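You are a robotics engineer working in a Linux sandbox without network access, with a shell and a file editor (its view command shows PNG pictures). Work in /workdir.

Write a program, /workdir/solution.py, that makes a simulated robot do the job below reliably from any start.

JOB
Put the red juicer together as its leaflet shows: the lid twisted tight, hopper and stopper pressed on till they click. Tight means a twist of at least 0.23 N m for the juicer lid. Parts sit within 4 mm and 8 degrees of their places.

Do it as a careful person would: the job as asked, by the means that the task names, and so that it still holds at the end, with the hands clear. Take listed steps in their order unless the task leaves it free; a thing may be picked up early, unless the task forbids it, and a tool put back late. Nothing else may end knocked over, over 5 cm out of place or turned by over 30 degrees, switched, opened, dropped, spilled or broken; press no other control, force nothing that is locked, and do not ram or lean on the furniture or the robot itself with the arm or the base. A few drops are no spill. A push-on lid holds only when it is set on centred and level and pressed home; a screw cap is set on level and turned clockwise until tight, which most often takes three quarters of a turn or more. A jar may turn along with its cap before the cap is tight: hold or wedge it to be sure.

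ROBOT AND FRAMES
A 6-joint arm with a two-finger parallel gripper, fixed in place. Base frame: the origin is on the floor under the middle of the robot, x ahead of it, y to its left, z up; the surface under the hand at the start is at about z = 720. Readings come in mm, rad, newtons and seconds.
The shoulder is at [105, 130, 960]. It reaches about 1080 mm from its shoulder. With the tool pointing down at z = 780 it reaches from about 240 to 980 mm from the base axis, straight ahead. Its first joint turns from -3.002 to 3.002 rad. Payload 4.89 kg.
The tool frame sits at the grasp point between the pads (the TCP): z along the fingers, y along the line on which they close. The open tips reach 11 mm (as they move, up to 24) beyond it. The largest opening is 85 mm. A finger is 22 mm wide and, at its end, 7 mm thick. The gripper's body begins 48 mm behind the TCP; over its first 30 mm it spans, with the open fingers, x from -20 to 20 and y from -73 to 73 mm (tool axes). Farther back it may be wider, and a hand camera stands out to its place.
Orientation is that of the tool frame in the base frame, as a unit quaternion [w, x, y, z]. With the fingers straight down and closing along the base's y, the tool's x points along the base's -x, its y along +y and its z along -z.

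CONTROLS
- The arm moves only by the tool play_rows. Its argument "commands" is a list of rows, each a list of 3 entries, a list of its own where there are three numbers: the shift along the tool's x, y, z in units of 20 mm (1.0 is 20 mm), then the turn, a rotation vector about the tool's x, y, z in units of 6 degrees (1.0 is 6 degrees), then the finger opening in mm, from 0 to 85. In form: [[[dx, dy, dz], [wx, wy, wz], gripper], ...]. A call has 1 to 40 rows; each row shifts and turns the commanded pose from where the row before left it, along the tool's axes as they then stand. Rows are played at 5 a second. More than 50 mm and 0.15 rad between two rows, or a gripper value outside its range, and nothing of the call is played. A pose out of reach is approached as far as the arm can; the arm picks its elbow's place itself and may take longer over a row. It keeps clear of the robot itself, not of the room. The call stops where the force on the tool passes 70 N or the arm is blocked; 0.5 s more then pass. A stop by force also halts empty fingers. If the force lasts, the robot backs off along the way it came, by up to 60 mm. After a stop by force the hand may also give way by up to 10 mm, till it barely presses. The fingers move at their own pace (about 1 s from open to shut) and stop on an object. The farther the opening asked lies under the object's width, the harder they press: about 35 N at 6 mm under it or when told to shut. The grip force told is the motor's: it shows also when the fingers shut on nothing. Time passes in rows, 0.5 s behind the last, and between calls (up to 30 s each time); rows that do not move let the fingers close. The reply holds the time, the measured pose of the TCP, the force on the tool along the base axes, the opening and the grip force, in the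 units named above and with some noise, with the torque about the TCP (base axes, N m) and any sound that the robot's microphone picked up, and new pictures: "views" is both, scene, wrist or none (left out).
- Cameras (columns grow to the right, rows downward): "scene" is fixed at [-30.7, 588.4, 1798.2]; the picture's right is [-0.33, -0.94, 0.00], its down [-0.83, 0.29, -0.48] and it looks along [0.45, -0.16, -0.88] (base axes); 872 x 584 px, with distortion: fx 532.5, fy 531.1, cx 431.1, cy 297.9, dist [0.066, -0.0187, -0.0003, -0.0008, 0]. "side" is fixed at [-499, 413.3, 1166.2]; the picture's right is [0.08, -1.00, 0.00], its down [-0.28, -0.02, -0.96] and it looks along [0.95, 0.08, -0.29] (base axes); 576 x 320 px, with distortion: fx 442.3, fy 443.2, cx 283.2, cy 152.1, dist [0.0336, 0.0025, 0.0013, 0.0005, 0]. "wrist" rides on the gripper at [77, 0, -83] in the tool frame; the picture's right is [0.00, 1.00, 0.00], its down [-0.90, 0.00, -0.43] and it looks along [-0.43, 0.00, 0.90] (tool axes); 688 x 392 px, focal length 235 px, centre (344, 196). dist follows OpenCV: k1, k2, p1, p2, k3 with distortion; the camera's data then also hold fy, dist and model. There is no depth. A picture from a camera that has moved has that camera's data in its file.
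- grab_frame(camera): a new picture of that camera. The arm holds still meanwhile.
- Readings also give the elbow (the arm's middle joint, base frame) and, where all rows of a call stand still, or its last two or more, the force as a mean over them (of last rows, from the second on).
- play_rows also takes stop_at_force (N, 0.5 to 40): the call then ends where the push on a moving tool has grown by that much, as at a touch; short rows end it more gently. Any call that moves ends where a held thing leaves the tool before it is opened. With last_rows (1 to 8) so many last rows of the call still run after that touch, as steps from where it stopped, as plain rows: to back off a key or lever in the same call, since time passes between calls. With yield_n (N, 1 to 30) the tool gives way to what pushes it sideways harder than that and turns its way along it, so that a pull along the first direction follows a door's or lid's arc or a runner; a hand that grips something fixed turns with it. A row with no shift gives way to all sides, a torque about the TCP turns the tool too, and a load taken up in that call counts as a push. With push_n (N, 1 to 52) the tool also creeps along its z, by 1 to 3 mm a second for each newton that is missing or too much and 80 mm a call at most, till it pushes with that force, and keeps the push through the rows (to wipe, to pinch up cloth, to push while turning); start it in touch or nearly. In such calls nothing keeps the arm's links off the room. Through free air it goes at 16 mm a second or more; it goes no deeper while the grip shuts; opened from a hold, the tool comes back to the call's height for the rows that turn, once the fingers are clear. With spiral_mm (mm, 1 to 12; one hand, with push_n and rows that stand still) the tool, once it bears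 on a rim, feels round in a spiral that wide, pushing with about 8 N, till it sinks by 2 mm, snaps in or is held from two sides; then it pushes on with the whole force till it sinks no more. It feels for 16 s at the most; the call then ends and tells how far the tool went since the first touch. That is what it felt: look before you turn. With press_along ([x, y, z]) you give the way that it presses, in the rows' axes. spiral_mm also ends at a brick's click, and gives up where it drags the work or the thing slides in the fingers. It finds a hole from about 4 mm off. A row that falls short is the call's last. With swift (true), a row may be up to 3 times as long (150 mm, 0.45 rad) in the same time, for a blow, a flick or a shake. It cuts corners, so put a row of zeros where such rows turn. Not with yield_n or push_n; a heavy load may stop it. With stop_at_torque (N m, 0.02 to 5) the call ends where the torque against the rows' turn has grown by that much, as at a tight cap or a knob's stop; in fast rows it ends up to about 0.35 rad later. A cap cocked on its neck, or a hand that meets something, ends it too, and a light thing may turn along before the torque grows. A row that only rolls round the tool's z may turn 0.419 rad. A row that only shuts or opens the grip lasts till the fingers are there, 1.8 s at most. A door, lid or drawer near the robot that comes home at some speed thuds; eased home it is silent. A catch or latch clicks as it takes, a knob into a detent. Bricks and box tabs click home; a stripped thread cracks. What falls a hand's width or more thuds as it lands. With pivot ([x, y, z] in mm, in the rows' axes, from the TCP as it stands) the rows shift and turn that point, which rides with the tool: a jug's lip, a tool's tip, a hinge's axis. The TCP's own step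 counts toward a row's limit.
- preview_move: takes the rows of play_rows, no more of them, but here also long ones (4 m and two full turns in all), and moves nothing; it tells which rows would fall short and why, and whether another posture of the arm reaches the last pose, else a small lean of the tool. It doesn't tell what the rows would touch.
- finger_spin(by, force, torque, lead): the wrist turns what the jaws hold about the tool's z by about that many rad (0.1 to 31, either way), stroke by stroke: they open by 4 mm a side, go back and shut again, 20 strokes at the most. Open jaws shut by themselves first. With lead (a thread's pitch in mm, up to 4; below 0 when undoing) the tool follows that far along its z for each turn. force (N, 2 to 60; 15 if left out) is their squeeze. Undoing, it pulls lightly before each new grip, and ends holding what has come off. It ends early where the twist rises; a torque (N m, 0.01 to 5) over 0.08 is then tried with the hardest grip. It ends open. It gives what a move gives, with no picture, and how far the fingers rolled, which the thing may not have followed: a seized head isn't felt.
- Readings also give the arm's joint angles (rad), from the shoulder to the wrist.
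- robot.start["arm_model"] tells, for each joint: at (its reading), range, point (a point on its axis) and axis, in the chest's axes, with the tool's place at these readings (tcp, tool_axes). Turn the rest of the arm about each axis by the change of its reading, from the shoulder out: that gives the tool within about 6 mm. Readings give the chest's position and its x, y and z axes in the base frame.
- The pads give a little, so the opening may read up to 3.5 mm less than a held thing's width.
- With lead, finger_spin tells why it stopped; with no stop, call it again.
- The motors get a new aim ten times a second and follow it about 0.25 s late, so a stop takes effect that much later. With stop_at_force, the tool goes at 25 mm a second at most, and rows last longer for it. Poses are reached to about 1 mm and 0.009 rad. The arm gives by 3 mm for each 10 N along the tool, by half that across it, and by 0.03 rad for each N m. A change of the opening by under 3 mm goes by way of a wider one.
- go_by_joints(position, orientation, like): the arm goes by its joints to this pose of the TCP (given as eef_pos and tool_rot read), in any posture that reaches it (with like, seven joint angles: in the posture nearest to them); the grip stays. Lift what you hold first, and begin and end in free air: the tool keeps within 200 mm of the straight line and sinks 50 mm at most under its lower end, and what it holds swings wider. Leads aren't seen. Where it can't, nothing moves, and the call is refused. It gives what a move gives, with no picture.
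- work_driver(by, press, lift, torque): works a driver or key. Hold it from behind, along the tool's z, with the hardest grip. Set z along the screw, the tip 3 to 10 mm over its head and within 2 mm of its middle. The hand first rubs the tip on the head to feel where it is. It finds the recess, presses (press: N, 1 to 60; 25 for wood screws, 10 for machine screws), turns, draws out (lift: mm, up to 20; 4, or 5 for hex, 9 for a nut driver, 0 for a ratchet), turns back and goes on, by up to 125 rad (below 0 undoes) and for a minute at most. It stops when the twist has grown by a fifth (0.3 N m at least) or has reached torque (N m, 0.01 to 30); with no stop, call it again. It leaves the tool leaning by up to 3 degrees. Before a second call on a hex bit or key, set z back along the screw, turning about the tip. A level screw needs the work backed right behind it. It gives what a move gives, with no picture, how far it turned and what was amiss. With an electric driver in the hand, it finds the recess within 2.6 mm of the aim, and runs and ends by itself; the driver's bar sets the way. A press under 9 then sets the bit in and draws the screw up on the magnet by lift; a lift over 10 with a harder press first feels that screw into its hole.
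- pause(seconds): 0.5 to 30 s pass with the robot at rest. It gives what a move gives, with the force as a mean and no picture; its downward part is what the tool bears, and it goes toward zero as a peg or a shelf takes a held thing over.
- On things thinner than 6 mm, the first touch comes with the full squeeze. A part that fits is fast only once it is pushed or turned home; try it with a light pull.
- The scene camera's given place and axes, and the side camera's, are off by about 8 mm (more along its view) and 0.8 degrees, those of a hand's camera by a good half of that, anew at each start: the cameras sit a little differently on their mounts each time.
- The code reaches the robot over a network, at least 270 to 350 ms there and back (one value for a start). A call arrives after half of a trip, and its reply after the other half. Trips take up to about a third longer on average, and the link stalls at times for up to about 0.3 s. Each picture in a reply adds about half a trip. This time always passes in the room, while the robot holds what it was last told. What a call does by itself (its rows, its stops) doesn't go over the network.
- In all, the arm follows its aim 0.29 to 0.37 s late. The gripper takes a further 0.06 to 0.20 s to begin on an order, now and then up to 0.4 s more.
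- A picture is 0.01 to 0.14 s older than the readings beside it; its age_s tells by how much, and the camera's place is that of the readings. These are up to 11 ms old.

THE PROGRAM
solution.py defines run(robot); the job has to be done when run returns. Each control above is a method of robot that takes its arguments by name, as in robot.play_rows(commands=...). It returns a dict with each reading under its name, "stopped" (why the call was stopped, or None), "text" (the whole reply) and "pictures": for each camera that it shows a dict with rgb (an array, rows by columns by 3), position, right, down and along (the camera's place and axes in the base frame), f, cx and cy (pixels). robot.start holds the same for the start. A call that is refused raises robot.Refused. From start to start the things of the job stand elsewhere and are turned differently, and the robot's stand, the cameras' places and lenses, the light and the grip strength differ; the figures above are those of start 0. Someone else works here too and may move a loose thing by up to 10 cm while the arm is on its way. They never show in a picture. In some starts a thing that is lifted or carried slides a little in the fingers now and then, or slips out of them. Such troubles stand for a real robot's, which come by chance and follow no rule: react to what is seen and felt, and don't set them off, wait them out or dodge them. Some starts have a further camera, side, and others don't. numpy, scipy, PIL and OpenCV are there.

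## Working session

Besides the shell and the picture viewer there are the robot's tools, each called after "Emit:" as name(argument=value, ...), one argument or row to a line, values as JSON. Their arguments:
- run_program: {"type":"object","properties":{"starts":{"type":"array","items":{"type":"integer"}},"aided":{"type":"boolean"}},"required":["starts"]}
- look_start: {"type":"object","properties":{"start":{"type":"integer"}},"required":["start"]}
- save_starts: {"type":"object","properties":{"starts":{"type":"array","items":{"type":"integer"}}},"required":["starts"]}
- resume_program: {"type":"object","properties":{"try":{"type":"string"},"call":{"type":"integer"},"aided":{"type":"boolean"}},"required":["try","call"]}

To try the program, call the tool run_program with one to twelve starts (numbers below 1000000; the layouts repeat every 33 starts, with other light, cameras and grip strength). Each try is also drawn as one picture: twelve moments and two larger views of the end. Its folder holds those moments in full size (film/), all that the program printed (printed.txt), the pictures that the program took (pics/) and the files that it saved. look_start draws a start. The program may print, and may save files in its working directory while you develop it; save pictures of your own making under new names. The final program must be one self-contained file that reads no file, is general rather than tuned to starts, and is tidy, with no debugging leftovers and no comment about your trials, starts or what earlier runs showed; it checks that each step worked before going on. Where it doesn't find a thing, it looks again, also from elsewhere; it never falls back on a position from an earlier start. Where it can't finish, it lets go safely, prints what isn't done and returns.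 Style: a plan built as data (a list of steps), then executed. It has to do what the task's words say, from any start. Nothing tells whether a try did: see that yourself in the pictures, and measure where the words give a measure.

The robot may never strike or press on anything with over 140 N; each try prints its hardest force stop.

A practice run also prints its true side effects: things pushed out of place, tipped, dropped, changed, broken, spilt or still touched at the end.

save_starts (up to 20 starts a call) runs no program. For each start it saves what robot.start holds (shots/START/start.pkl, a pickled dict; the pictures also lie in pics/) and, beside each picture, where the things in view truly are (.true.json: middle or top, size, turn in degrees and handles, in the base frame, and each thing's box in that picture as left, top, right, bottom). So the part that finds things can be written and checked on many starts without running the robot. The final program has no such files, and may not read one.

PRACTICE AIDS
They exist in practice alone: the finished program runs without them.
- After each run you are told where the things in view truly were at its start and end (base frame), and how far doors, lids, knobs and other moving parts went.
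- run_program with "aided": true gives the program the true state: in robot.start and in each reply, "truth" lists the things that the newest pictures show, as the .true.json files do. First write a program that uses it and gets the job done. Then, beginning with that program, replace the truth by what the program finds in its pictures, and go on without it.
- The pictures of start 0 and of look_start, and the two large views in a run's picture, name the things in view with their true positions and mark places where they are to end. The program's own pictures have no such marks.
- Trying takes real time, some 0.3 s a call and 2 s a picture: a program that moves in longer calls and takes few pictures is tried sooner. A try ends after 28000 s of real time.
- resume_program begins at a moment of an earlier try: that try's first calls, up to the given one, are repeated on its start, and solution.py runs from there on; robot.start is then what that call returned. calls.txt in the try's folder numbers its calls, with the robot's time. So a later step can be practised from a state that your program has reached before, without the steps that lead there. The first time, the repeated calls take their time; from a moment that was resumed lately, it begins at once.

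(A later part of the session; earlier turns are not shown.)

View /workdir/v/m0.png

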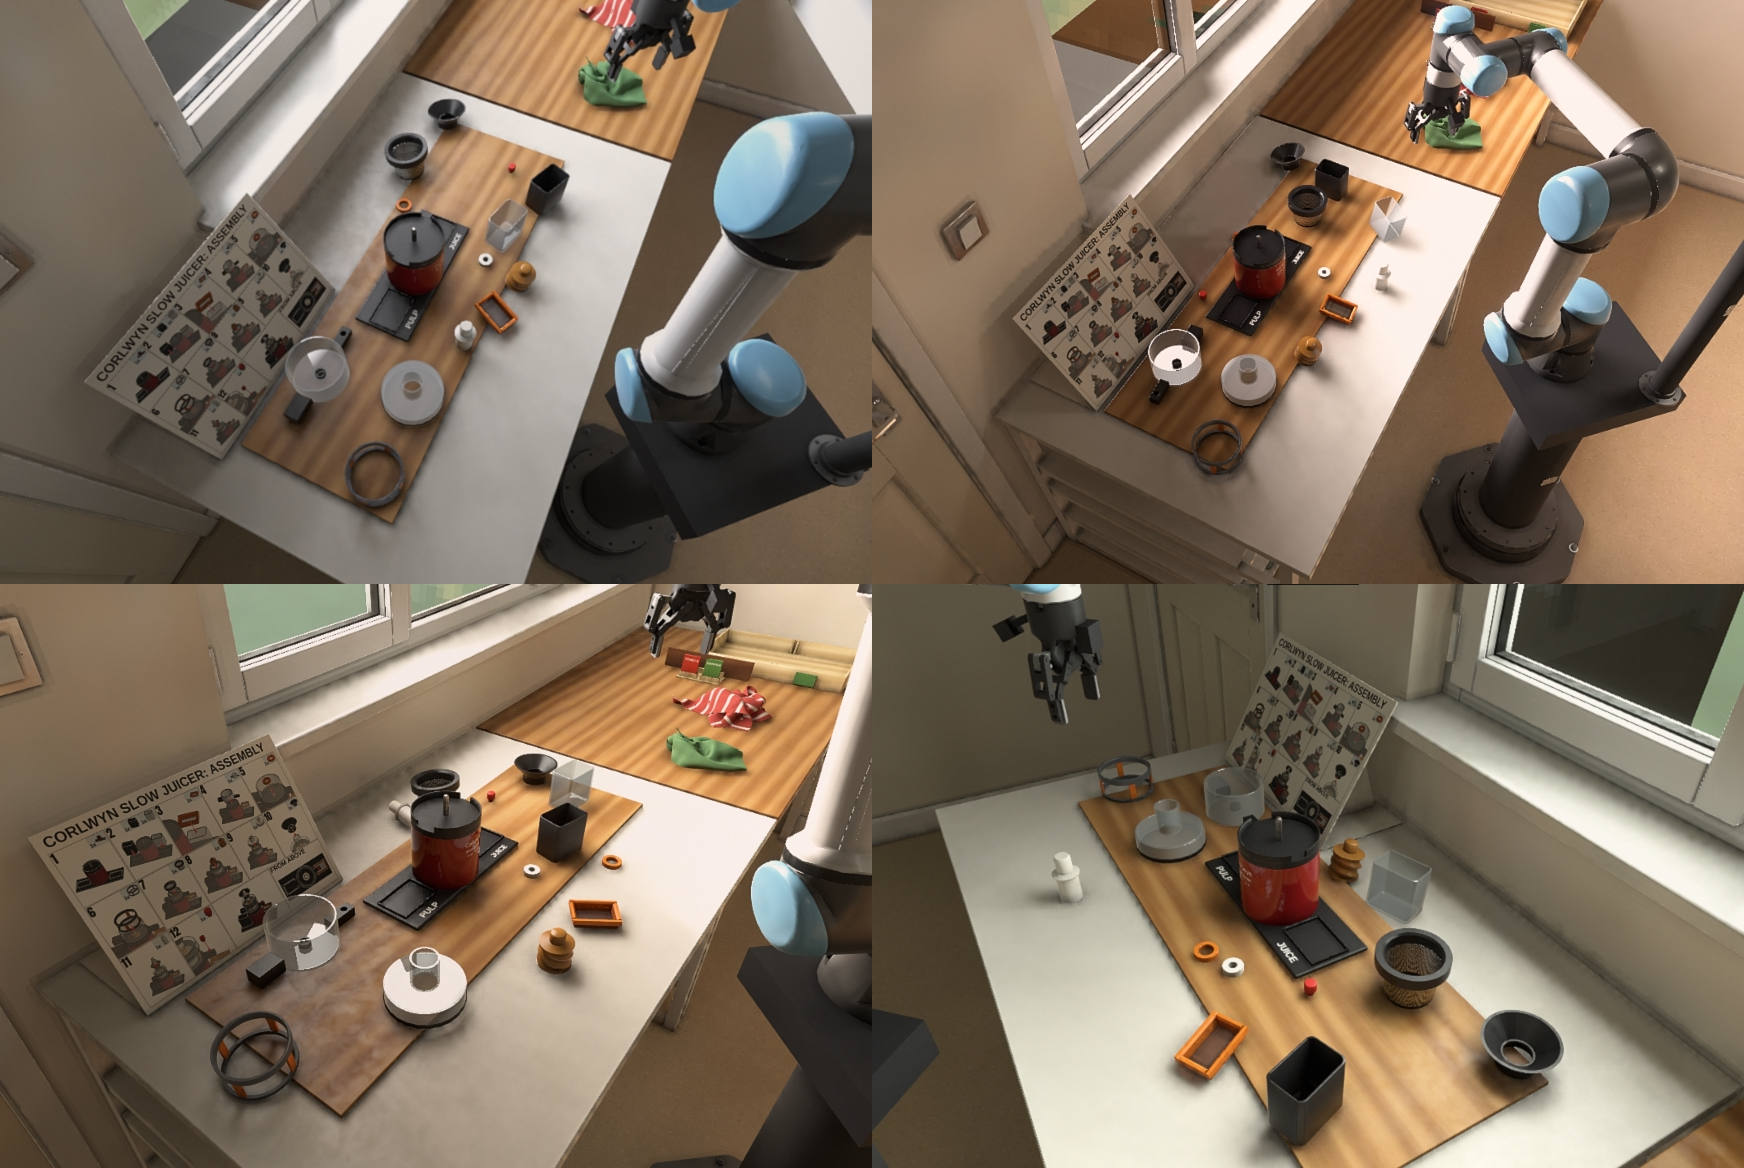

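View /workdir/v/m1.png

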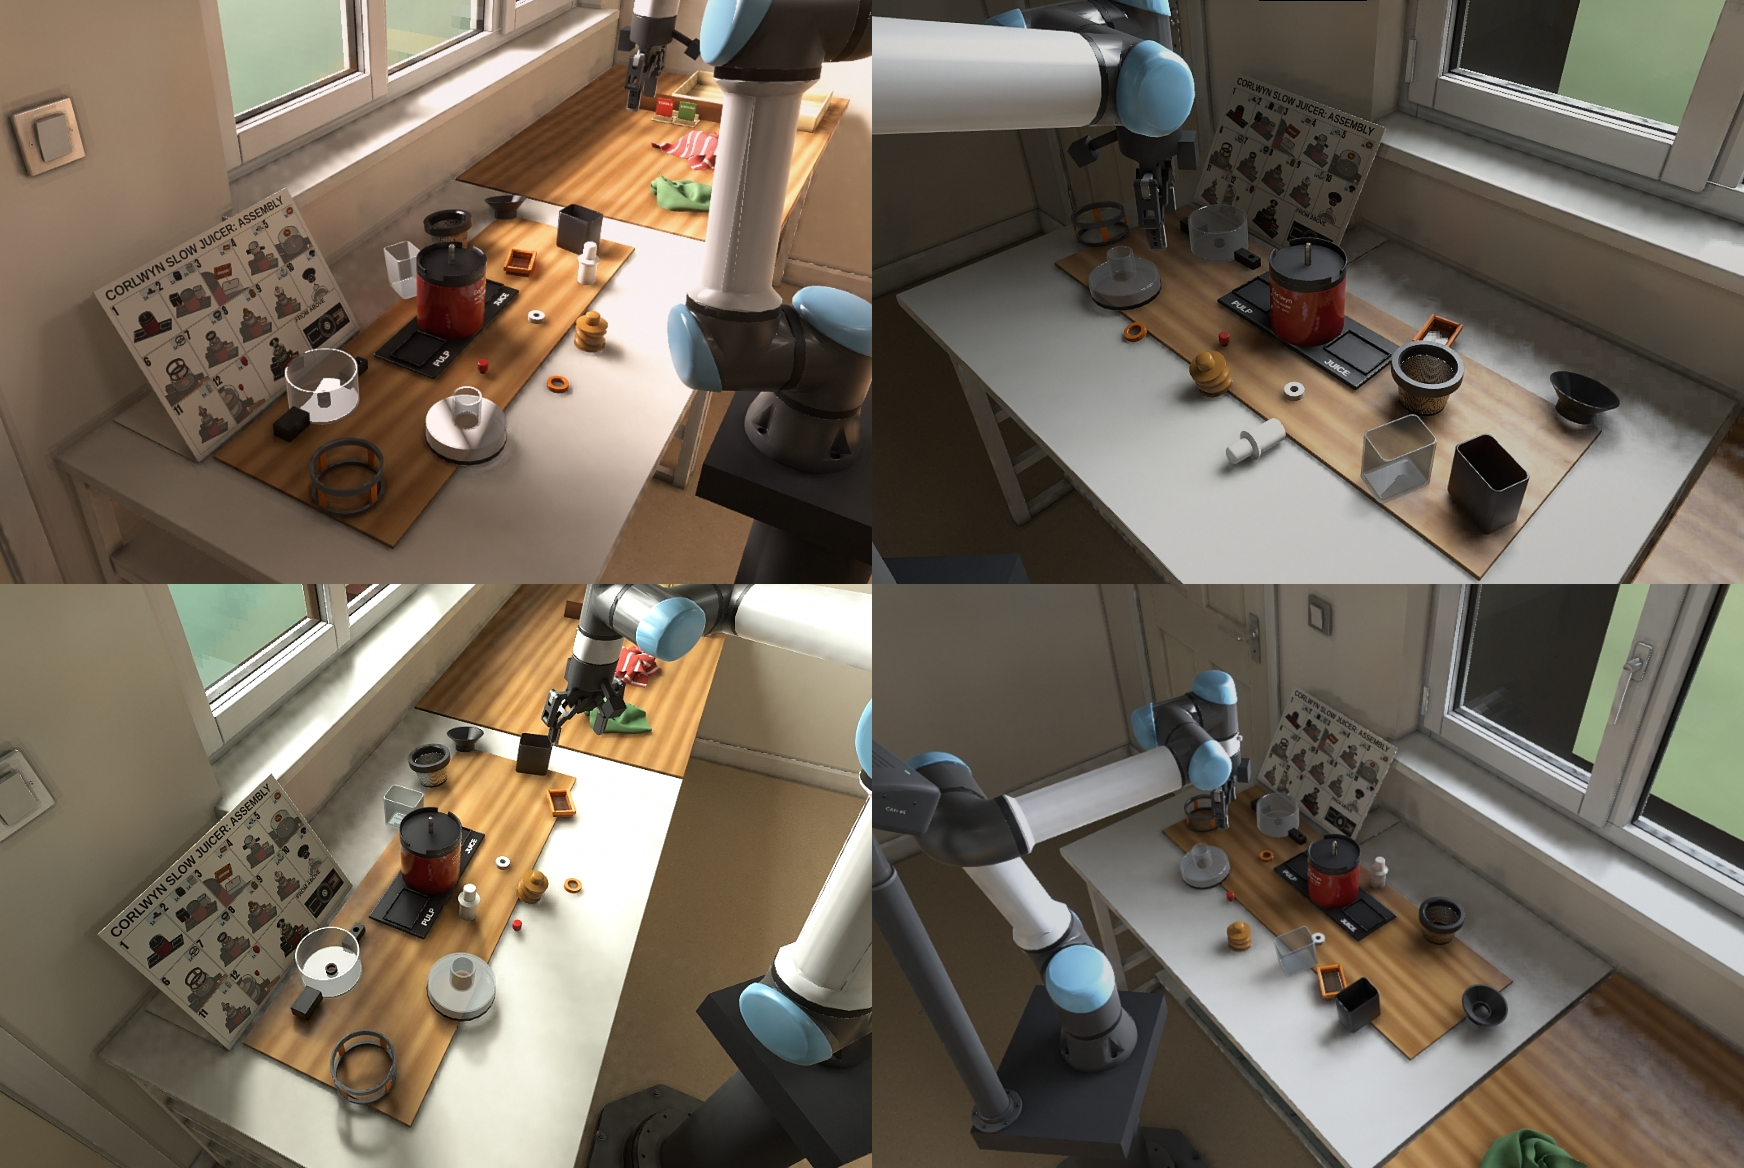

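```bash
cd /workdir; cat > tr.py <<'E'
import json,glob,pickle,numpy as np
def truth(s):
    T={}
    for f in sorted(glob.glob(f'/workdir/shots/{s}/pics/*.true.json')):
        for t in json.load(open(f))['things']: T.setdefault(t['name'],t)
    return T
if __name__=='__main__':
    A=[truth(s) for s in range(40)]
    names=sorted({n for a in A for n in a})
    for n in names:
        print(n)
        print(' | '.join(f"{s}:{a[n]['centre'][0]:.0f},{a[n]['centre'][1]:.0f},{a[n]['centre'][2]:.0f} y{a[n]['yaw']:.0f} t{a[n]['tilt']}" if n in a else f'{s}:-' for s,a in enumerate(A) if s<35))
        print({tuple(a[n]['size']) for a in A if n in a}, {k for a in A if n in a for k in a[n]})
    for s in range(0,40):
        d=pickle.load(open(f'shots/{s}/start.pkl','rb'))
        print(s,d['eef_pos'],d['chest position'],d['pictures']['scene']['position'],d['pictures']['scene']['f'],d['pictures']['wrist']['f'],'side' in d['pictures'])
E
python3 tr.py
```

```text
drip stopper
0:780,69,739 y14 t0 | 1:525,733,739 y32 t0 | 2:756,400,739 y42 t0 | 3:600,361,739 y50 t0 | 4:563,31,739 y-40 t0 | 5:359,568,739 y83 t0 | 6:446,351,731 y-29 t0 | 7:240,503,731 y126 t0 | 8:545,-156,731 y-109 t0 | 9:375,503,739 y114 t0 | 10:322,492,731 y158 t0 | 11:581,206,739 y-148 t0 | 12:748,505,739 y68 t0 | 13:305,457,739 y-122 t0 | 14:702,172,739 y17 t0 | 15:590,339,739 y116 t0 | 16:405,364,731 y-138 t0 | 17:829,433,731 y163 t0 | 18:402,318,731 y-165 t0 | 19:416,445,739 y40 t0 | 20:728,593,739 y174 t0 | 21:324,615,739 y-137 t0 | 22:334,373,739 y56 t0 | 23:653,338,739 y135 t0 | 24:292,480,739 y100 t0 | 25:388,378,739 y-176 t0 | 26:588,144,739 y100 t0 | 27:509,294,731 y-24 t0 | 28:561,195,731 y64 t0 | 29:605,269,739 y-172 t0 | 30:658,631,739 y-76 t0 | 31:647,-418,739 y74 t0 | 32:714,214,739 y-119 t0 | 33:780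,69,739 y14 t0 | 34:525,733,739 y32 t0
{(19.0, 19.0, 23.0)} {'foot_top_z', 'yaw', 'size', 'box', 'centre', 'tilt', 'name'}
feed hopper
0:999,165,747 y130 t12 | 1:948,371,747 y-115 t13 | 2:840,276,750 y-112 t0 | 3:890,316,750 y-69 t0 | 4:808,-538,748 y-21 t16 | 5:906,405,749 y63 t17 | 6:1063,219,748 y-2 t13 | 7:851,191,747 y-26 t12 | 8:893,-502,750 y16 t0 | 9:674,596,746 y-48 t9 | 10:858,474,746 y-82 t10 | 11:963,188,750 y56 t0 | 12:1008,321,746 y15 t10 | 13:945,253,750 y145 t0 | 14:936,216,750 y-57 t0 | 15:1045,252,750 y53 t0 | 16:847,320,750 y-123 t0 | 17:967,292,747 y-91 t11 | 18:991,228,750 y95 t0 | 19:892,264,750 y-74 t0 | 20:948,387,750 y32 t0 | 21:873,184,750 y80 t0 | 22:835,253,748 y11 t14 | 23:890,233,747 y25 t12 | 24:831,127,750 y116 t0 | 25:856,262,747 y8 t11 | 26:905,169,747 y-165 t11 | 27:911,301,750 y-28 t0 | 28:723,129,750 y-141 t0 | 29:802,483,742 y-118 t0 | 30:962,187,750 y168 t0 | 31:912,-563,746 y70 t10 | 32:1086,299,748 y-34 t15 | 33:999,165,747 y130 t12 | 34:948,371,747 y-115 t13
{(102.0, 99.0, 44.0)} {'foot_top_z', 'yaw', 'size', 'box', 'centre', 'tilt', 'name'}
food pusher
0:368,358,772 y-3 t0 | 1:437,283,764 y-8 t0 | 2:705,600,742 y148 t85 | 3:148,478,764 y132 t0 | 4:525,-355,772 y-163 t0 | 5:418,338,741 y131 t85 | 6:511,436,772 y-54 t0 | 7:614,586,772 y120 t0 | 8:556,-261,764 y121 t0 | 9:274,711,772 y147 t0 | 10:544,381,772 y138 t0 | 11:773,556,741 y-36 t85 | 12:316,515,772 y152 t0 | 13:323,664,772 y-14 t0 | 14:246,435,764 y-115 t0 | 15:713,573,772 y121 t0 | 16:444,434,772 y102 t0 | 17:462,378,772 y58 t0 | 18:695,514,772 y-121 t0 | 19:629,651,764 y89 t0 | 20:329,476,741 y-36 t85 | 21:578,217,772 y-134 t0 | 22:94,623,772 y-155 t0 | 23:722,671,741 y138 t85 | 24:492,195,764 y-126 t0 | 25:220,473,742 y-77 t85 | 26:312,469,772 y138 t0 | 27:271,479,764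 y-177 t0 | 28:514,387,772 y-137 t0 | 29:326,304,764 y134 t0 | 30:291,433,764 y-75 t0 | 31:643,-287,772 y173 t0 | 32:779,675,741 y-23 t85 | 33:368,358,772 y-3 t0 | 34:437,283,764 y-8 t0
{(45.0, 45.0, 88.0)} {'foot_top_z', 'yaw', 'size', 'box', 'centre', 'tilt', 'name'}
froth sieve
0:409,267,738 y20 t10 | 1:384,419,736 y-129 t8 | 2:339,298,731 y80 t0 | 3:501,228,736 y-108 t8 | 4:668,-333,739 y-73 t0 | 5:723,571,739 y57 t0 | 6:750,89,739 y163 t0 | 7:519,242,739 y-76 t0 | 8:633,-270,739 y-90 t0 | 9:301,526,739 y-133 t0 | 10:385,462,739 y48 t0 | 11:547,94,731 y133 t0 | 12:498,301,736 y74 t7 | 13:714,88,739 y131 t0 | 14:512,177,731 y146 t0 | 15:731,144,739 y18 t0 | 16:731,428,739 y166 t0 | 17:553,211,739 y-44 t0 | 18:481,167,731 y43 t0 | 19:532,292,739 y-45 t0 | 20:750,241,739 y-46 t0 | 21:391,217,731 y-49 t0 | 22:376,236,731 y179 t0 | 23:733,313,739 y171 t0 | 24:600,221,739 y-141 t0 | 25:468,330,739 y-62 t0 | 26:391,270,736 y179 t8 | 27:622,288,739 y-60 t0 | 28:639,257,739 y-45 t0 | 29:499,138,731 y61 t0 | 30:845,470,737 y-116 t10 | 31:564,-143,736 y-66 t8 | 32:502,421,739 y36 t0 | 33:409,267,738 y20 t10 | 34:384,419,736 y-129 t8
{(84.0, 58.0, 22.0)} {'foot_top_z', 'yaw', 'size', 'box', 'centre', 'tilt', 'name'}
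hub seal
0:762,366,733 y41 t0 | 1:700,591,733 y-9 t0 | 2:495,208,725 y120 t0 | 3:424,399,733 y-121 t0 | 4:437,-11,725 y-71 t0 | 5:201,604,729 y-35 t13 | 6:510,184,725 y-90 t0 | 7:312,665,733 y-97 t0 | 8:613,-95,733 y-2 t0 | 9:382,437,733 y-128 t0 | 10:714,642,725 y157 t0 | 11:448,307,732 y128 t26 | 12:385,559,733 y-97 t0 | 13:398,378,733 y-134 t0 | 14:654,630,725 y-70 t0 | 15:503,211,725 y-180 t0 | 16:237,488,725 y95 t0 | 17:307,428,729 y-80 t14 | 18:771,286,733 y-175 t0 | 19:694,419,733 y-76 t0 | 20:616,254,725 y-160 t0 | 21:622,520,733 y26 t0 | 22:556,656,725 y52 t0 | 23:268,499,725 y117 t0 | 24:665,527,733 y-161 t0 | 25:398,491,733 y52 t0 | 26:444,166,725 y-106 t0 | 27:316,606,733 y61 t0 | 28:307,510,730 y44 t18 | 29:416,298,725 y99 t0 | 30:425,303,725 y-33 t0 | 31:550,-301,725 y-178 t0 | 32:595,207,725 y165 t0 | 33:762,366,733 y41 t0 | 34:700,591,733 y-9 t0
{(38.0, 36.0, 10.0)} {'foot_top_z', 'yaw', 'size', 'box', 'centre', 'tilt', 'name'}
juice jug
0:598,168,772 y120 t0 | 1:610,198,770 y-168 t8 | 2:720,228,772 y126 t0 | 3:689,594,768 y-22 t6 | 4:833,-135,771 y-34 t8 | 5:613,278,772 y-155 t0 | 6:822,474,772 y-134 t0 | 7:431,300,770 y-152 t7 | 8:728,-320,772 y-90 t0 | 9:610,396,772 y79 t0 | 10:568,190,768 y-175 t5 | 11:735,47,772 y-35 t0 | 12:796,380,772 y-41 t0 | 13:725,232,772 y-90 t0 | 14:431,422,772 y-101 t0 | 15:862,488,769 y65 t6 | 16:742,586,770 y117 t8 | 17:723,328,772 y73 t0 | 18:672,153,772 y-93 t0 | 19:649,342,772 y-24 t0 | 20:878,250,772 y138 t0 | 21:498,108,764 y164 t0 | 22:569,173,772 y154 t0 | 23:411,387,770 y-180 t7 | 24:710,255,772 y-46 t0 | 25:598,656,770 y54 t8 | 26:664,132,772 y36 t0 | 27:767,238,772 y-33 t0 | 28:763,265,772 y23 t0 | 29:718,121,772 y-33 t0 | 30:788,262,772 y162 t0 | 31:823,-333,772 y-101 t0 | 32:845,132,772 y-140 t0 | 33:598,168,772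 y120 t0 | 34:610,198,770 y-168 t8
{(84.0, 58.0, 88.0)} {'foot_top_z', 'yaw', 'size', 'box', 'centre', 'tilt', 'name'}
juicer auger
0:470,181,758 y127 t10 | 1:275,532,759 y-91 t14 | 2:244,399,754 y144 t0 | 3:589,665,759 y63 t14 | 4:438,-158,754 y-28 t0 | 5:343,469,760 y-139 t17 | 6:518,282,759 y14 t12 | 7:287,357,754 y-127 t0 | 8:526,17,754 y31 t0 | 9:596,670,758 y-56 t10 | 10:472,297,754 y-106 t0 | 11:333,399,759 y-129 t13 | 12:363,416,754 y-73 t0 | 13:429,310,759 y53 t15 | 14:174,638,762 y89 t0 | 15:409,430,762 y117 t0 | 16:284,418,754 y94 t0 | 17:199,469,754 y87 t0 | 18:430,239,754 y162 t0 | 19:370,364,759 y-59 t13 | 20:436,467,762 y-135 t0 | 21:270,400,760 y-121 t16 | 22:163,549,762 y134 t0 | 23:335,454,758 y161 t9 | 24:352,318,754 y-31 t0 | 25:288,511,762 y-7 t0 | 26:246,361,754 y-150 t0 | 27:674,658,758 y-11 t12 | 28:454,299,754 y-3 t0 | 29:273,452,758 y-107 t11 | 30:537,397,762 y-60 t0 | 31:912,-48,762 y-85 t0 | 32:443,496,762 y-144 t0 | 33:470,181,758 y127 t10 | 34:275,532,759 y-91 t14
{(58.0, 57.0, 68.0)} {'foot_top_z', 'yaw', 'size', 'box', 'centre', 'tilt', 'name'}
juicer base
0:- | 1:- | 2:- | 3:501,543,815 y-45 t0 | 4:- | 5:501,614,815 y-45 t0 | 6:642,472,815 y-45 t0 | 7:- | 8:788,-70,815 y-90 t0 | 9:- | 10:607,508,815 y-45 t0 | 11:- | 12:- | 13:571,472,815 y-45 t0 | 14:571,472,815 y-45 t0 | 15:- | 16:536,578,815 y-45 t0 | 17:536,508,815 y-45 t0 | 18:607,437,815 y-45 t0 | 19:- | 20:- | 21:501,472,815 y-45 t0 | 22:430,543,815 y-45 t0 | 23:- | 24:- | 25:- | 26:501,472,815 y-45 t0 | 27:- | 28:- | 29:- | 30:- | 31:- | 32:- | 33:- | 34:-
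{(336.0, 132.0, 175.0)} {'foot_top_z', 'yaw', 'size', 'box', 'centre', 'tilt', 'name'}
juicer bowl
0:400,665,762 y-45 t0 | 1:344,841,762 y140 t0 | 2:329,807,762 y-45 t0 | 3:329,807,762 y-45 t0 | 4:753,238,762 y-90 t0 | 5:329,878,762 y-45 t0 | 6:470,736,762 y-45 t0 | 7:329,807,762 y-45 t0 | 8:853,238,762 y-90 t0 | 9:261,872,762 y-47 t0 | 10:435,771,762 y-45 t0 | 11:435,701,762 y-45 t0 | 12:400,807,762 y-45 t0 | 13:400,736,762 y-45 t0 | 14:400,736,762 y-45 t0 | 15:470,736,762 y-45 t0 | 16:364,842,762 y-45 t0 | 17:364,771,762 y-45 t0 | 18:435,701,762 y-45 t0 | 19:306,788,762 y148 t0 | 20:506,771,762 y-45 t0 | 21:329,736,762 y-45 t0 | 22:258,807,762 y-45 t0 | 23:364,842,762 y-45 t0 | 24:364,771,762 y-45 t0 | 25:293,842,762 y-45 t0 | 26:329,736,762 y-45 t0 | 27:364,842,762 y-45 t0 | 28:435,771,762 y-45 t0 | 29:364,771,762 y-45 t0 | 30:435,771,762 y-45 t0 | 31:853,238,762 y-90 t0 | 32:506,771,762 y-45 t0 | 33:400,665,762 y-45 t0 | 34:344,841,762 y140 t0
{(220.0, 118.0, 68.0)} {'foot_top_z', 'yaw', 'size', 'box', 'centre', 'tilt', 'name'}
juicer lid
0:293,500,770 y73 t0 | 1:243,691,770 y140 t0 | 2:191,621,770 y-77 t0 | 3:251,664,770 y53 t0 | 4:507,191,770 y-11 t0 | 5:163,729,770 y-117 t0 | 6:346,516,770 y68 t0 | 7:158,592,770 y-12 t7 | 8:595,154,770 y84 t0 | 9:157,673,770 y135 t0 | 10:301,668,770 y-174 t0 | 11:345,564,770 y-45 t0 | 12:310,670,770 y-45 t0 | 13:233,526,770 y48 t0 | 14:310,600,770 y-45 t0 | 15:361,624,770 y-48 t0 | 16:175,669,770 y173 t0 | 17:274,635,770 y-45 t0 | 18:284,477,770 y-53 t0 | 19:254,479,769 y-4 t6 | 20:416,635,770 y-45 t0 | 21:212,530,770 y144 t0 | 22:175,694,770 y134 t0 | 23:202,628,770 y-114 t0 | 24:223,580,770 y-52 t0 | 25:136,601,769 y-77 t6 | 26:192,550,770 y-20 t0 | 27:192,641,770 y37 t0 | 28:345,635,770 y-45 t0 | 29:265,623,770 y-54 t0 | 30:345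,635,770 y-45 t0 | 31:616,212,770 y24 t0 | 32:416,635,770 y-45 t0 | 33:293,500,770 y73 t0 | 34:243,691,770 y140 t0
{(128.0, 128.0, 85.0)} {'foot_top_z', 'yaw', 'size', 'box', 'centre', 'tilt', 'name'}
oak board
0:- | 1:- | 2:- | 3:469,525,724 y-45 t0 | 4:- | 5:469,596,724 y-45 t0 | 6:610,455,724 y-45 t0 | 7:- | 8:- | 9:- | 10:575,490,724 y-45 t0 | 11:- | 12:- | 13:540,455,724 y-45 t0 | 14:540,455,724 y-45 t0 | 15:- | 16:504,561,724 y-45 t0 | 17:504,490,724 y-45 t0 | 18:- | 19:- | 20:- | 21:469,455,724 y-45 t0 | 22:398,525,724 y-45 t0 | 23:- | 24:- | 25:- | 26:- | 27:- | 28:- | 29:- | 30:- | 31:- | 32:- | 33:- | 34:-
{(980.0, 334.0, 8.0)} {'foot_top_z', 'yaw', 'size', 'box', 'centre', 'tilt', 'name'}
packing ring
0:- | 1:- | 2:- | 3:- | 4:- | 5:476,448,733 y135 t0 | 6:617,306,733 y135 t0 | 7:476,377,733 y135 t0 | 8:653,-170,733 y90 t0 | 9:- | 10:582,342,733 y135 t0 | 11:- | 12:- | 13:547,306,733 y135 t0 | 14:547,306,733 y135 t0 | 15:- | 16:511,412,733 y135 t0 | 17:511,342,733 y135 t0 | 18:- | 19:476,377,733 y135 t0 | 20:- | 21:476,306,733 y135 t0 | 22:405,377,733 y135 t0 | 23:- | 24:- | 25:441,412,733 y135 t0 | 26:476,306,733 y135 t0 | 27:- | 28:- | 29:511,342,733 y135 t0 | 30:- | 31:653,-170,733 y90 t0 | 32:- | 33:- | 34:-
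{(32.0, 32.0, 11.0)} {'foot_top_z', 'yaw', 'size', 'box', 'centre', 'tilt', 'name'}
pulp cup
0:664,32,772 y-67 t0 | 1:800,293,772 y-137 t0 | 2:543,303,772 y-59 t0 | 3:645,168,772 y-116 t0 | 4:597,-479,772 y170 t0 | 5:723,236,772 y-64 t0 | 6:914,86,772 y-122 t0 | 7:582,158,771 y-141 t9 | 8:650,-466,772 y129 t0 | 9:754,262,772 y-137 t0 | 10:763,125,772 y133 t0 | 11:779,160,772 y-117 t0 | 12:706,181,772 y-171 t0 | 13:866,114,772 y-134 t0 | 14:878,319,772 y35 t0 | 15:859,108,772 y-82 t0 | 16:675,221,772 y-72 t0 | 17:802,119,772 y-172 t0 | 18:818,42,772 y-140 t0 | 19:725,263,772 y53 t0 | 20:885,511,770 y-85 t8 | 21:691,74,772 y73 t0 | 22:759,445,769 y31 t6 | 23:660,211,772 y-119 t0 | 24:635,136,772 y59 t0 | 25:634,241,772 y-77 t0 | 26:755,71,772 y90 t0 | 27:751,574,770 y-159 t7 | 28:980,232,772 y-36 t0 | 29:942,211,770 y-51 t8 | 30:718,177,772 y9 t0 | 31:761,-516,772 y140 t0 | 32:877,486,772 y-140 t0 | 33:664,32,772 y-67 t0 | 34:800,293,772 y-137 t0
{(84.0, 58.0, 88.0)} {'foot_top_z', 'yaw', 'size', 'box', 'centre', 'tilt', 'name'}
strainer cone
0:877,317,762 y128 t8 | 1:721,390,765 y161 t0 | 2:745,526,762 y115 t8 | 3:738,405,765 y-45 t0 | 4:844,-330,762 y145 t9 | 5:677,433,765 y-115 t0 | 6:964,356,764 y-100 t11 | 7:766,426,765 y21 t0 | 8:959,-107,757 y-124 t0 | 9:765,505,762 y-139 t8 | 10:708,258,765 y120 t0 | 11:920,448,757 y96 t0 | 12:855,482,762 y-40 t8 | 13:808,334,765 y-45 t0 | 14:795,460,763 y-137 t10 | 15:829,281,765 y16 t0 | 16:943,429,757 y-137 t0 | 17:737,548,761 y99 t6 | 18:901,352,763 y130 t10 | 19:598,168,765 y137 t0 | 20:938,115,765 y-124 t0 | 21:722,464,763 y129 t10 | 22:643,545,763 y-32 t9 | 23:781,457,765 y-53 t0 | 24:870,311,765 y-23 t0 | 25:764,458,765 y96 t0 | 26:798,337,765 y-177 t0 | 27:697,371,765 y140 t0 | 28:898,434,763 y109 t9 | 29:716,325,765 y136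 t0 | 30:945,384,763 y-47 t9 | 31:955,-186,762 y-3 t7 | 32:808,252,765 y-57 t0 | 33:877,317,762 y128 t8 | 34:721,390,765 y161 t0
{(108.0, 108.0, 75.0)} {'foot_top_z', 'yaw', 'size', 'box', 'centre', 'tilt', 'name'}
wiper frame
0:165,616,754 y-132 t0 | 1:92,803,754 y-23 t0 | 2:97,865,753 y-112 t8 | 3:83,824,754 y41 t0 | 4:600,378,754 y83 t0 | 5:77,933,752 y22 t6 | 6:255,728,754 y-55 t0 | 7:118,805,754 y128 t0 | 8:687,408,754 y51 t0 | 9:48,796,754 y-160 t0 | 10:234,853,754 y23 t8 | 11:214,627,754 y40 t0 | 12:152,711,754 y40 t0 | 13:178,771,754 y-130 t0 | 14:186,800,754 y-39 t9 | 15:260,782,754 y-49 t0 | 16:122,878,754 y31 t9 | 17:82,773,753 y-170 t8 | 18:204,712,754 y41 t0 | 19:42,780,754 y-162 t8 | 20:298,721,754 y55 t0 | 21:81,787,752 y-174 t7 | 22:20,759,754 y86 t0 | 23:104,779,754 y73 t0 | 24:92,797,752 y-120 t7 | 25:9,845,753 y-166 t8 | 26:101,804,753 y57 t7 | 27:131,900,753 y-150 t7 | 28:204,740,754 y-165 t0 | 29:146,751,754 y-93 t0 | 30:175,747,754 y-38 t0 | 31:673,381,754 y-156 t0 | 32:235,801,752 y119 t7 | 33:165,616,754 y-132 t0 | 34:92,803,754 y-23 t0
{(107.0, 107.0, 53.0)} {'foot_top_z', 'yaw', 'size', 'box', 'centre', 'tilt', 'name'}
0 [635.9, -58.8, 1113.8] [-0.0, -0.1, 960.0] [ -30.7  588.4 1798.2] 532.5 235.2 True
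1 [504.0, 167.2, 1142.1] [-0.0, 0.1, 960.1] [-736.1  891.4 2304.2] 787.4 235.2 True
2 [634.6, 96.8, 1092.0] [0.1, -0.0, 960.1] [-468.7  704.1 1481.6] 630.4 235.2 True
3 [194.8, 537.3, 1051.7] [0.1, 0.0, 959.9] [ 773.3 -319.7 1481.9] 692.0 235.2 True
4 [486.1, -420.7, 1108.7] [-0.2, 0.1, 960.1] [  58.5 1037.9 1604.1] 787.4 235.2 True
5 [305.8, 441.9, 1044.7] [-0.0, 0.1, 959.9] [ 469.3 -342.9 1518.3] 695.4 235.2 True
6 [608.0, 197.7, 1061.4] [-0.0, -0.0, 960.0] [-121.7  754.2 1662.2] 553.8 235.2 True
7 [286.3, 348.8, 1140.3] [-0.0, 0.0, 960.0] [ 572.2 -893.1 2150.3] 787.4 235.2 True
8 [559.1, -40.3, 1139.4] [0.0, 0.0, 960.0] [ 286.2  637.2 1645.5] 614.8 235.2 True
9 [121.0, 538.0, 1114.1] [-0.1, 0.0, 960.0] [ 536.5 -190.7 1571.9] 654.7 235.2 True
10 [328.8, 433.7, 1050.4] [-0.0, -0.0, 960.1] [-297.7  751.9 1495.5] 591.8 235.2 True
11 [167.9, 517.1, 1118.2] [-0.2, 0.1, 959.9] [ 574.2 -423.8 1512.6] 662.0 235.2 True
12 [100.5, 536.7, 1130.0] [-0.0, 0.1, 959.9] [ 823.6 -317.9 1562.5] 718.1 235.2 True
13 [535.0, 166.3, 1066.2] [0.1, -0.1, 959.9] [-416.1  450.2 1550.5] 750.2 235.2 True
14 [529.8, 281.0, 1087.9] [-0.1, 0.0, 960.0] [-400.   491.8 1489.7] 733.6 235.2 True
15 [558.5, -48.5, 1084.5] [0.1, -0.0, 959.9] [-213.6  686.8 1628.2] 611.0 235.2 True
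16 [328.6, 330.0, 1066.5] [-0.1, -0.0, 959.9] [-405.6  777.9 1571.2] 594.0 235.2 True
17 [278.4, 468.8, 1044.5] [-0.0, -0.1, 960.0] [ 686.1 -350.2 1591.3] 680.9 235.2 True
18 [362.0, 326.9, 1132.2] [-0.0, 0.0, 959.9] [ 620.7 -330.7 1744.4] 665.9 235.2 True
19 [543.2, 137.1, 1049.5] [0.2, -0.0, 959.9] [-494.3  695.2 1520.3] 606.8 235.2 True
20 [110.4, 470.8, 1117.7] [0.1, -0.1, 960.1] [-197.9  739.1 1450.4] 604.5 235.2 True
21 [361.3, 492.1, 1103.6] [-0.1, -0.0, 960.0] [ 641.8 -529.5 2029.6] 787.4 235.2 True
22 [209.3, 472.4, 1124.1] [0.1, 0.0, 960.0] [ 476.1 -389.1 1564.6] 754.1 235.2 True
23 [-35.0, 435.2, 1066.3] [-0.1, -0.1, 960.2] [ 456.7 -321.  1617.7] 638.7 235.2 True
24 [159.4, 615.8, 1056.2] [-0.1, 0.0, 960.1] [ 459.8 -348.7 1640.4] 722.8 235.2 True
25 [557.3, 170.0, 1078.9] [-0.3, 0.0, 960.2] [-718.4  846.4 1830.6] 778.9 235.2 True
26 [562.2, 175.4, 1081.0] [-0.0, 0.0, 960.1] [-321.7  853.  1604.4] 549.8 235.2 True
27 [557.0, 62.3, 1047.0] [0.1, 0.0, 959.8] [-380.2  756.7 1609.1] 613.7 235.2 True
28 [319.4, 457.2, 1143.0] [-0.1, 0.0, 960.1] [ 761.2 -306.  1534.7] 651.2 235.2 True
29 [559.0, 43.1, 1047.1] [0.1, -0.0, 960.0] [-399.6  592.8 1979. ] 787.4 235.2 True
30 [519.2, 79.3, 1100.1] [0.2, -0.2, 959.9] [-161.4  926.5 1511.2] 525.4 235.2 True
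31 [477.7, -221.2, 1078.6] [0.1, 0.0, 959.8] [  98.8  609.  1505.5] 683.1 235.2 True
32 [144.6, 427.8, 1097.4] [0.1, -0.0, 960.2] [ 624.  -472.9 1469.5] 654.2 235.2 True
33 [88.6, 574.9, 1088.2] [0.0, 0.1, 960.2] [ 534.2 -795.3 1776.2] 787.4 235.2 True
34 [559.7, 27.8, 1057.9] [-0.2, -0.0, 960.0] [-306.   871.4 1648. ] 573.3 235.2 True
35 [17.9, 492.8, 1104.4] [-0.1, -0.1, 959.9] [ 504.7 -312.7 1575.9] 715.2 235.2 True
36 [520.9, 149.8, 1049.4] [-0.0, 0.0, 959.8] [-388.8  531.4 2072.2] 787.4 235.2 True
37 [539.7, -151.9, 1133.3] [0.2, -0.1, 960.0] [ 302.4  607.2 1688.9] 579.4 235.2 True
38 [257.2, 498.2, 1146.3] [0.1, -0.1, 960.1] [ 641.6  -70.4 1782.7] 632.5 235.2 True
39 [126.1, 458.1, 1045.6] [0.2, -0.1, 960.0] [ 562.1 -319.5 1745.6] 686.9 235.2 True
```

```bash
cd /workdir; cat > geo.py <<'E'
import numpy as np, cv2, json, pickle
from scipy.spatial.transform import Rotation as Rot
def camR(c): return np.array([c['right'],c['down'],c['along']],float)
def ray(c,uv):
    uv=np.atleast_2d(np.array(uv,float))
    K=np.array([[c['f'],0,c['cx']],[0,c.get('fy',c['f']),c['cy']],[0,0,1]])
    n=cv2.undistortPoints(uv.reshape(-1,1,2),K,np.array(c.get('dist',np.zeros(5)),float)).reshape(-1,2)
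    d=np.c_[n,np.ones(len(n))]@camR(c)
    return d/np.linalg.norm(d,axis=1)[:,None]
def onz(c,uv,z):
    d=ray(c,uv); p=np.array(c['position'],float)
    return p+d*((z-p[2])/d[:,2])[:,None]
def proj(c,P):
    P=np.atleast_2d(np.array(P,float))
    q=(P-np.array(c['position']))@camR(c).T
    x=q[:,0]/q[:,2];y=q[:,1]/q[:,2]
    if 'dist' in c:
        k1,k2,p1,p2,k3=c['dist'];r=x*x+y*y;s=1+k1*r+k2*r*r+k3*r**3
        x,y=x*s+2*p1*x*y+p2*(r+2*x*x),y*s+p1*(r+2*y*y)+2*p2*x*y
    return np.c_[c['f']*x+c['cx'],c.get('fy',c['f'])*y+c['cy']]
def tri(obs):
    A=np.zeros((3,3));b=np.zeros(3)
    for c,uv in obs:
        d=ray(c,uv)[0];M=np.eye(3)-np.outer(d,d);A+=M;b+=M@np.array(c['position'])
    return np.linalg.solve(A,b)
def start(s): return pickle.load(open(f'/workdir/shots/{s}/start.pkl','rb'))
E
python3 - <<'E'
from geo import *
d=start(0)['pictures']
print(tri([(d['scene'],(85,380)),(d['side'],(53,100))]))
print(tri([(d['scene'],(248,195)),(d['side'],(222,92))]))
print(onz(d['scene'],[(220,458),(335,290)],720))
E
```

```text
[425.27264248 996.56417459 996.13813928]
[737.24606081 696.04613414 969.66274104]
[[327.56450425 899.69578651 720.        ]
 [622.14416843 594.59881436 720.        ]]
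```

```bash
cd /workdir; cat > solution.py <<'E'
import numpy as np, pickle
from scipy.spatial.transform import Rotation as Rot
def R_of(q): return Rot.from_quat([q[1],q[2],q[3],q[0]]).as_matrix()
def down(yaw):
    return Rot.from_euler('z',yaw,degrees=True).as_matrix()@np.diag([-1.,1,-1])
class A:
    def __init__(s,r): s.r=r; s.last=r.start; s.g=85
    def pose(s): return np.array(s.last['eef_pos']),R_of(s.last['tool_rot'])
    def go(s,p,R,views='none',**k):
        p0,R0=s.pose(); p=np.array(p,float)
        rv=Rot.from_matrix(R0.T@R).as_rotvec()
        n=int(max(1,np.ceil(np.linalg.norm(p-p0)/40),np.ceil(np.linalg.norm(rv)/0.14)))
        rows=[]
        for i in range(n):
            Ri=R0@Rot.from_rotvec(rv*i/n).as_matrix()
            rows.append([(Ri.T@(p-p0)/n/20).tolist(),(np.degrees(rv)/n/6).tolist(),s.g])
        s.last=s.r.play_rows(commands=rows,views=views,**k)
        p1,R1=s.pose()
        print('go',p.round(1),(p1-p).round(1),Rot.from_matrix(R1@R.T).as_rotvec().round(4),s.last['stopped'],s.last['t'])
        return s.last
def run(robot):
    a=A(robot)
    r=a.go([500,400,1100],down(45)); print(r['text'])
    bl=np.array([328,900,720.]);br=np.array([622,595,720.]);up=np.array([105,100,263.])
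    fw=np.array([.707,.707,0])
    R=Rot.from_rotvec(np.radians(30)*np.array([.707,-.707,0])).as_matrix()@down(45)
    along=R@np.array([-.43,0,.903]);print(along)
    for v,d in((.72,175),(.42,185),(.2,215)):
        for u in ((.12,.31,.5,.69,.88) if v!=.42 else (.88,.69,.5,.31,.12)):
            t=bl+(br-bl)*u+up*v
            c=t-along*d
            if v==.2: c[2]+=30; c+=fw*30
            p=c-R@np.array([77,0,-83.])
            r=a.go(p,R)
            r=robot.grab_frame(camera='wrist')
    print(r['text'])
E
```

```text
(no output)
```

Emit:
run_program(
  starts=[0],
  aided=true,
)

```text
start 0: the program ran to its end; ended at 39 s after 31 calls; force stops 0; side effects: none; picture: runs/003_start0/film.png
truly, at the start (base frame, mm): juice jug middle [598.0, 168.0, 772.0], turned 120.0 degrees; pulp cup middle [664.0, 32.0, 772.0], turned -67.0 degrees; froth sieve middle [409.0, 267.0, 738.0], turned 20.0 degrees; juicer bowl middle [400.0, 665.0, 762.0], turned -45.0 degrees; hub seal middle [762.0, 366.0, 733.0], turned 41.0 degrees; wiper frame middle [165.0, 616.0, 754.0], turned -132.0 degrees; strainer cone middle [877.0, 317.0, 762.0], turned 128.0 degrees; juicer auger middle [470.0, 181.0, 758.0], turned 127.0 degrees; food pusher middle [368.0, 358.0, 772.0], turned -3.0 degrees; juicer lid middle [293.0, 500.0, 770.0], turned 73.0 degrees; feed hopper middle [999.0, 165.0, 747.0], turned 130.0 degrees; drip stopper middle [780.0, 69.0, 739.0], turned 14.0 degrees
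truly, at the end (base frame, mm): juice jug middle [598.0, 168.0, 772.0], turned 120.0 degrees; pulp cup middle [664.0, 32.0, 772.0], turned -67.0 degrees; froth sieve middle [409.0, 267.0, 738.0], turned 20.0 degrees; juicer bowl middle [400.0, 665.0, 762.0], turned -45.0 degrees; hub seal middle [762.0, 366.0, 733.0], turned 41.0 degrees; wiper frame middle [165.0, 616.0, 754.0], turned -132.0 degrees; strainer cone middle [877.0, 317.0, 762.0], turned 128.0 degrees; juicer auger middle [470.0, 181.0, 758.0], turned 127.0 degrees; food pusher middle [368.0, 358.0, 772.0], turned -3.0 degrees; juicer lid middle [293.0, 500.0, 770.0], turned 73.0 degrees; feed hopper middle [999.0, 165.0, 747.0], turned 130.0 degrees; drip stopper middle [780.0, 69.0, 739.0], turned 14.0 degrees; juicer leaflet middle [511.0, 804.0, 853.0], turned -45.0 degrees; juicer base middle [571.0, 402.0, 815.0], turned -45.0 degrees; oak board middle [540.0, 384.0, 724.0], turned -45.0 degrees; packing ring middle [547.0, 235.0, 733.0], turned 135.0 degrees
go [ 500.  400. 1100.] [ 2.8  5.4 -2. ] [-0.0026  0.0011 -0.0014] None 3.3
t: 3.3
eef_pos: [502.8, 405.4, 1098.0]
tool_rot: [-0.001, -0.382, 0.924, -0.001]
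wrist_force: [-0.6, 0.2, 1.2]
torque: [-0.01, 0.0, -0.01]
gripper_width: 85.0
grasp_force: 0.0
joint angles: [0.517, 0.225, 0.0, 1.431, 1.656, 1.573, -0.267]
elbow: [138.2, 55.7, 1373.1]
joints allow a turn about the tool's z of: [3.316, -2.793]
chest position: [-0.0, -0.1, 960.0]
chest axes: [[1.0, 0.0001, 0.0], [-0.0001, 1.0, 0.0], [0.0, 0.0, 1.0]]
[ 0.58254715  0.58254715 -0.56708608]
go [413.4 909.9 975.2] [-1.  -2.5  4.5] [ 0.0035 -0.0028 -0.0008] None 8.1
go [469.3 852.  975.2] [-1.5 -3.3 -2. ] [-0.0021  0.0059 -0.001 ] None 10.9
go [525.1 794.  975.2] [0.7 4.  1.4] [0.0087 0.0009 0.0074] None 12.8
go [581.  736.1 975.2] [-0.3 -1.9  0.5] [-0.0043 -0.0039 -0.0025] None 15.0
go [636.9 678.1 975.2] [ 1.8 -0.5 -1.4] [-0.002   0.0018 -0.0037] None 16.9
go [599.5 642.3 902. ] [ 1.  -0.7  1.3] [-0.0002 -0.0028  0.005 ] None 19.1
go [543.7 700.3 902. ] [-0.2 -0.2 -1.2] [-0.0012 -0.     -0.0039] None 21.3
go [487.8 758.2 902. ] [-2.5 -0.1  1.8] [-0.0012 -0.     -0.0039] None 23.5
go [432.  816.2 902. ] [-1.1 -0.7 -1.9] [-0.0019  0.0012  0.0047] None 25.4
go [376.1 874.1 902. ] [-0.1  0.6  2.6] [ 0.0023 -0.0012  0.0012] None 27.7
go [356.7 855.9 891.1] [-0.7  0.1  0.3] [ 0.0058 -0.0045  0.002 ] None 29.5
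go [412.6 797.9 891.1] [ 1.2  0.1 -1.2] [-0.0003  0.0093 -0.0046] None 31.6
go [468.5 740.  891.1] [ 2.1 -1.2  0.1] [-0.0019  0.0012  0.0047] None 33.6
go [524.3 682.  891.1] [-2.9  1.5  1.3] [-0.003  -0.0007 -0.0043] None 35.6
go [580.2 624.1 891.1] [ 1.1 -2.6 -1. ] [ 0.0035 -0.0054  0.0033] None 37.8
taken
```

```bash
cd /workdir; ls runs/003_start0 runs/003_start0/pics; cat runs/003_start0/calls.txt | head -8; python3 - <<'E'
import cv2,glob,numpy as np,json
from geo import *
fs=sorted(glob.glob('runs/003_start0/pics/*wrist.png'))
bl=np.array([328,900,720.]);br=np.array([622,595,720.]);up=np.array([105,100,263.])
W,H=640,460
outs=[]
for f in fs[-15:]:
    im=cv2.imread(f)
    outs.append(cv2.resize(im[60:330,194:494],None,fx=2,fy=2,interpolation=cv2.INTER_CUBIC)[::-1,::-1])
cv2.imwrite('v/l0.png',np.vstack([np.hstack(outs[0:3]),np.hstack(outs[3:6])]))
cv2.imwrite('v/l1.png',np.vstack([np.hstack(outs[6:9]),np.hstack(outs[9:12])]))
cv2.imwrite('v/l2.png',np.vstack([np.hstack(outs[12:15])]))
E
```

```text
runs/003_start0:
calls.txt
film
film.png
pics
printed.txt
solution.py

runs/003_start0/pics:
000_scene.json
000_scene.png
000_side.json
000_side.png
000_wrist.json
000_wrist.png
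004_wrist.json
004_wrist.png
006_wrist.json
006_wrist.png
008_wrist.json
008_wrist.png
011_wrist.json
011_wrist.png
013_wrist.json
013_wrist.png
015_wrist.json
015_wrist.png
018_wrist.json
018_wrist.png
020_wrist.json
020_wrist.png
022_wrist.json
022_wrist.png
025_wrist.json
025_wrist.png
027_wrist.json
027_wrist.png
029_wrist.json
029_wrist.png
032_wrist.json
032_wrist.png
034_wrist.json
034_wrist.png
036_wrist.json
036_wrist.png
1 3.3 s play_rows
2 8.1 s play_rows
3 8.4 s grab_frame
4 10.9 s play_rows
5 11.3 s grab_frame
6 12.8 s play_rows
7 13.2 s grab_frame
8 15.0 s play_rows
```

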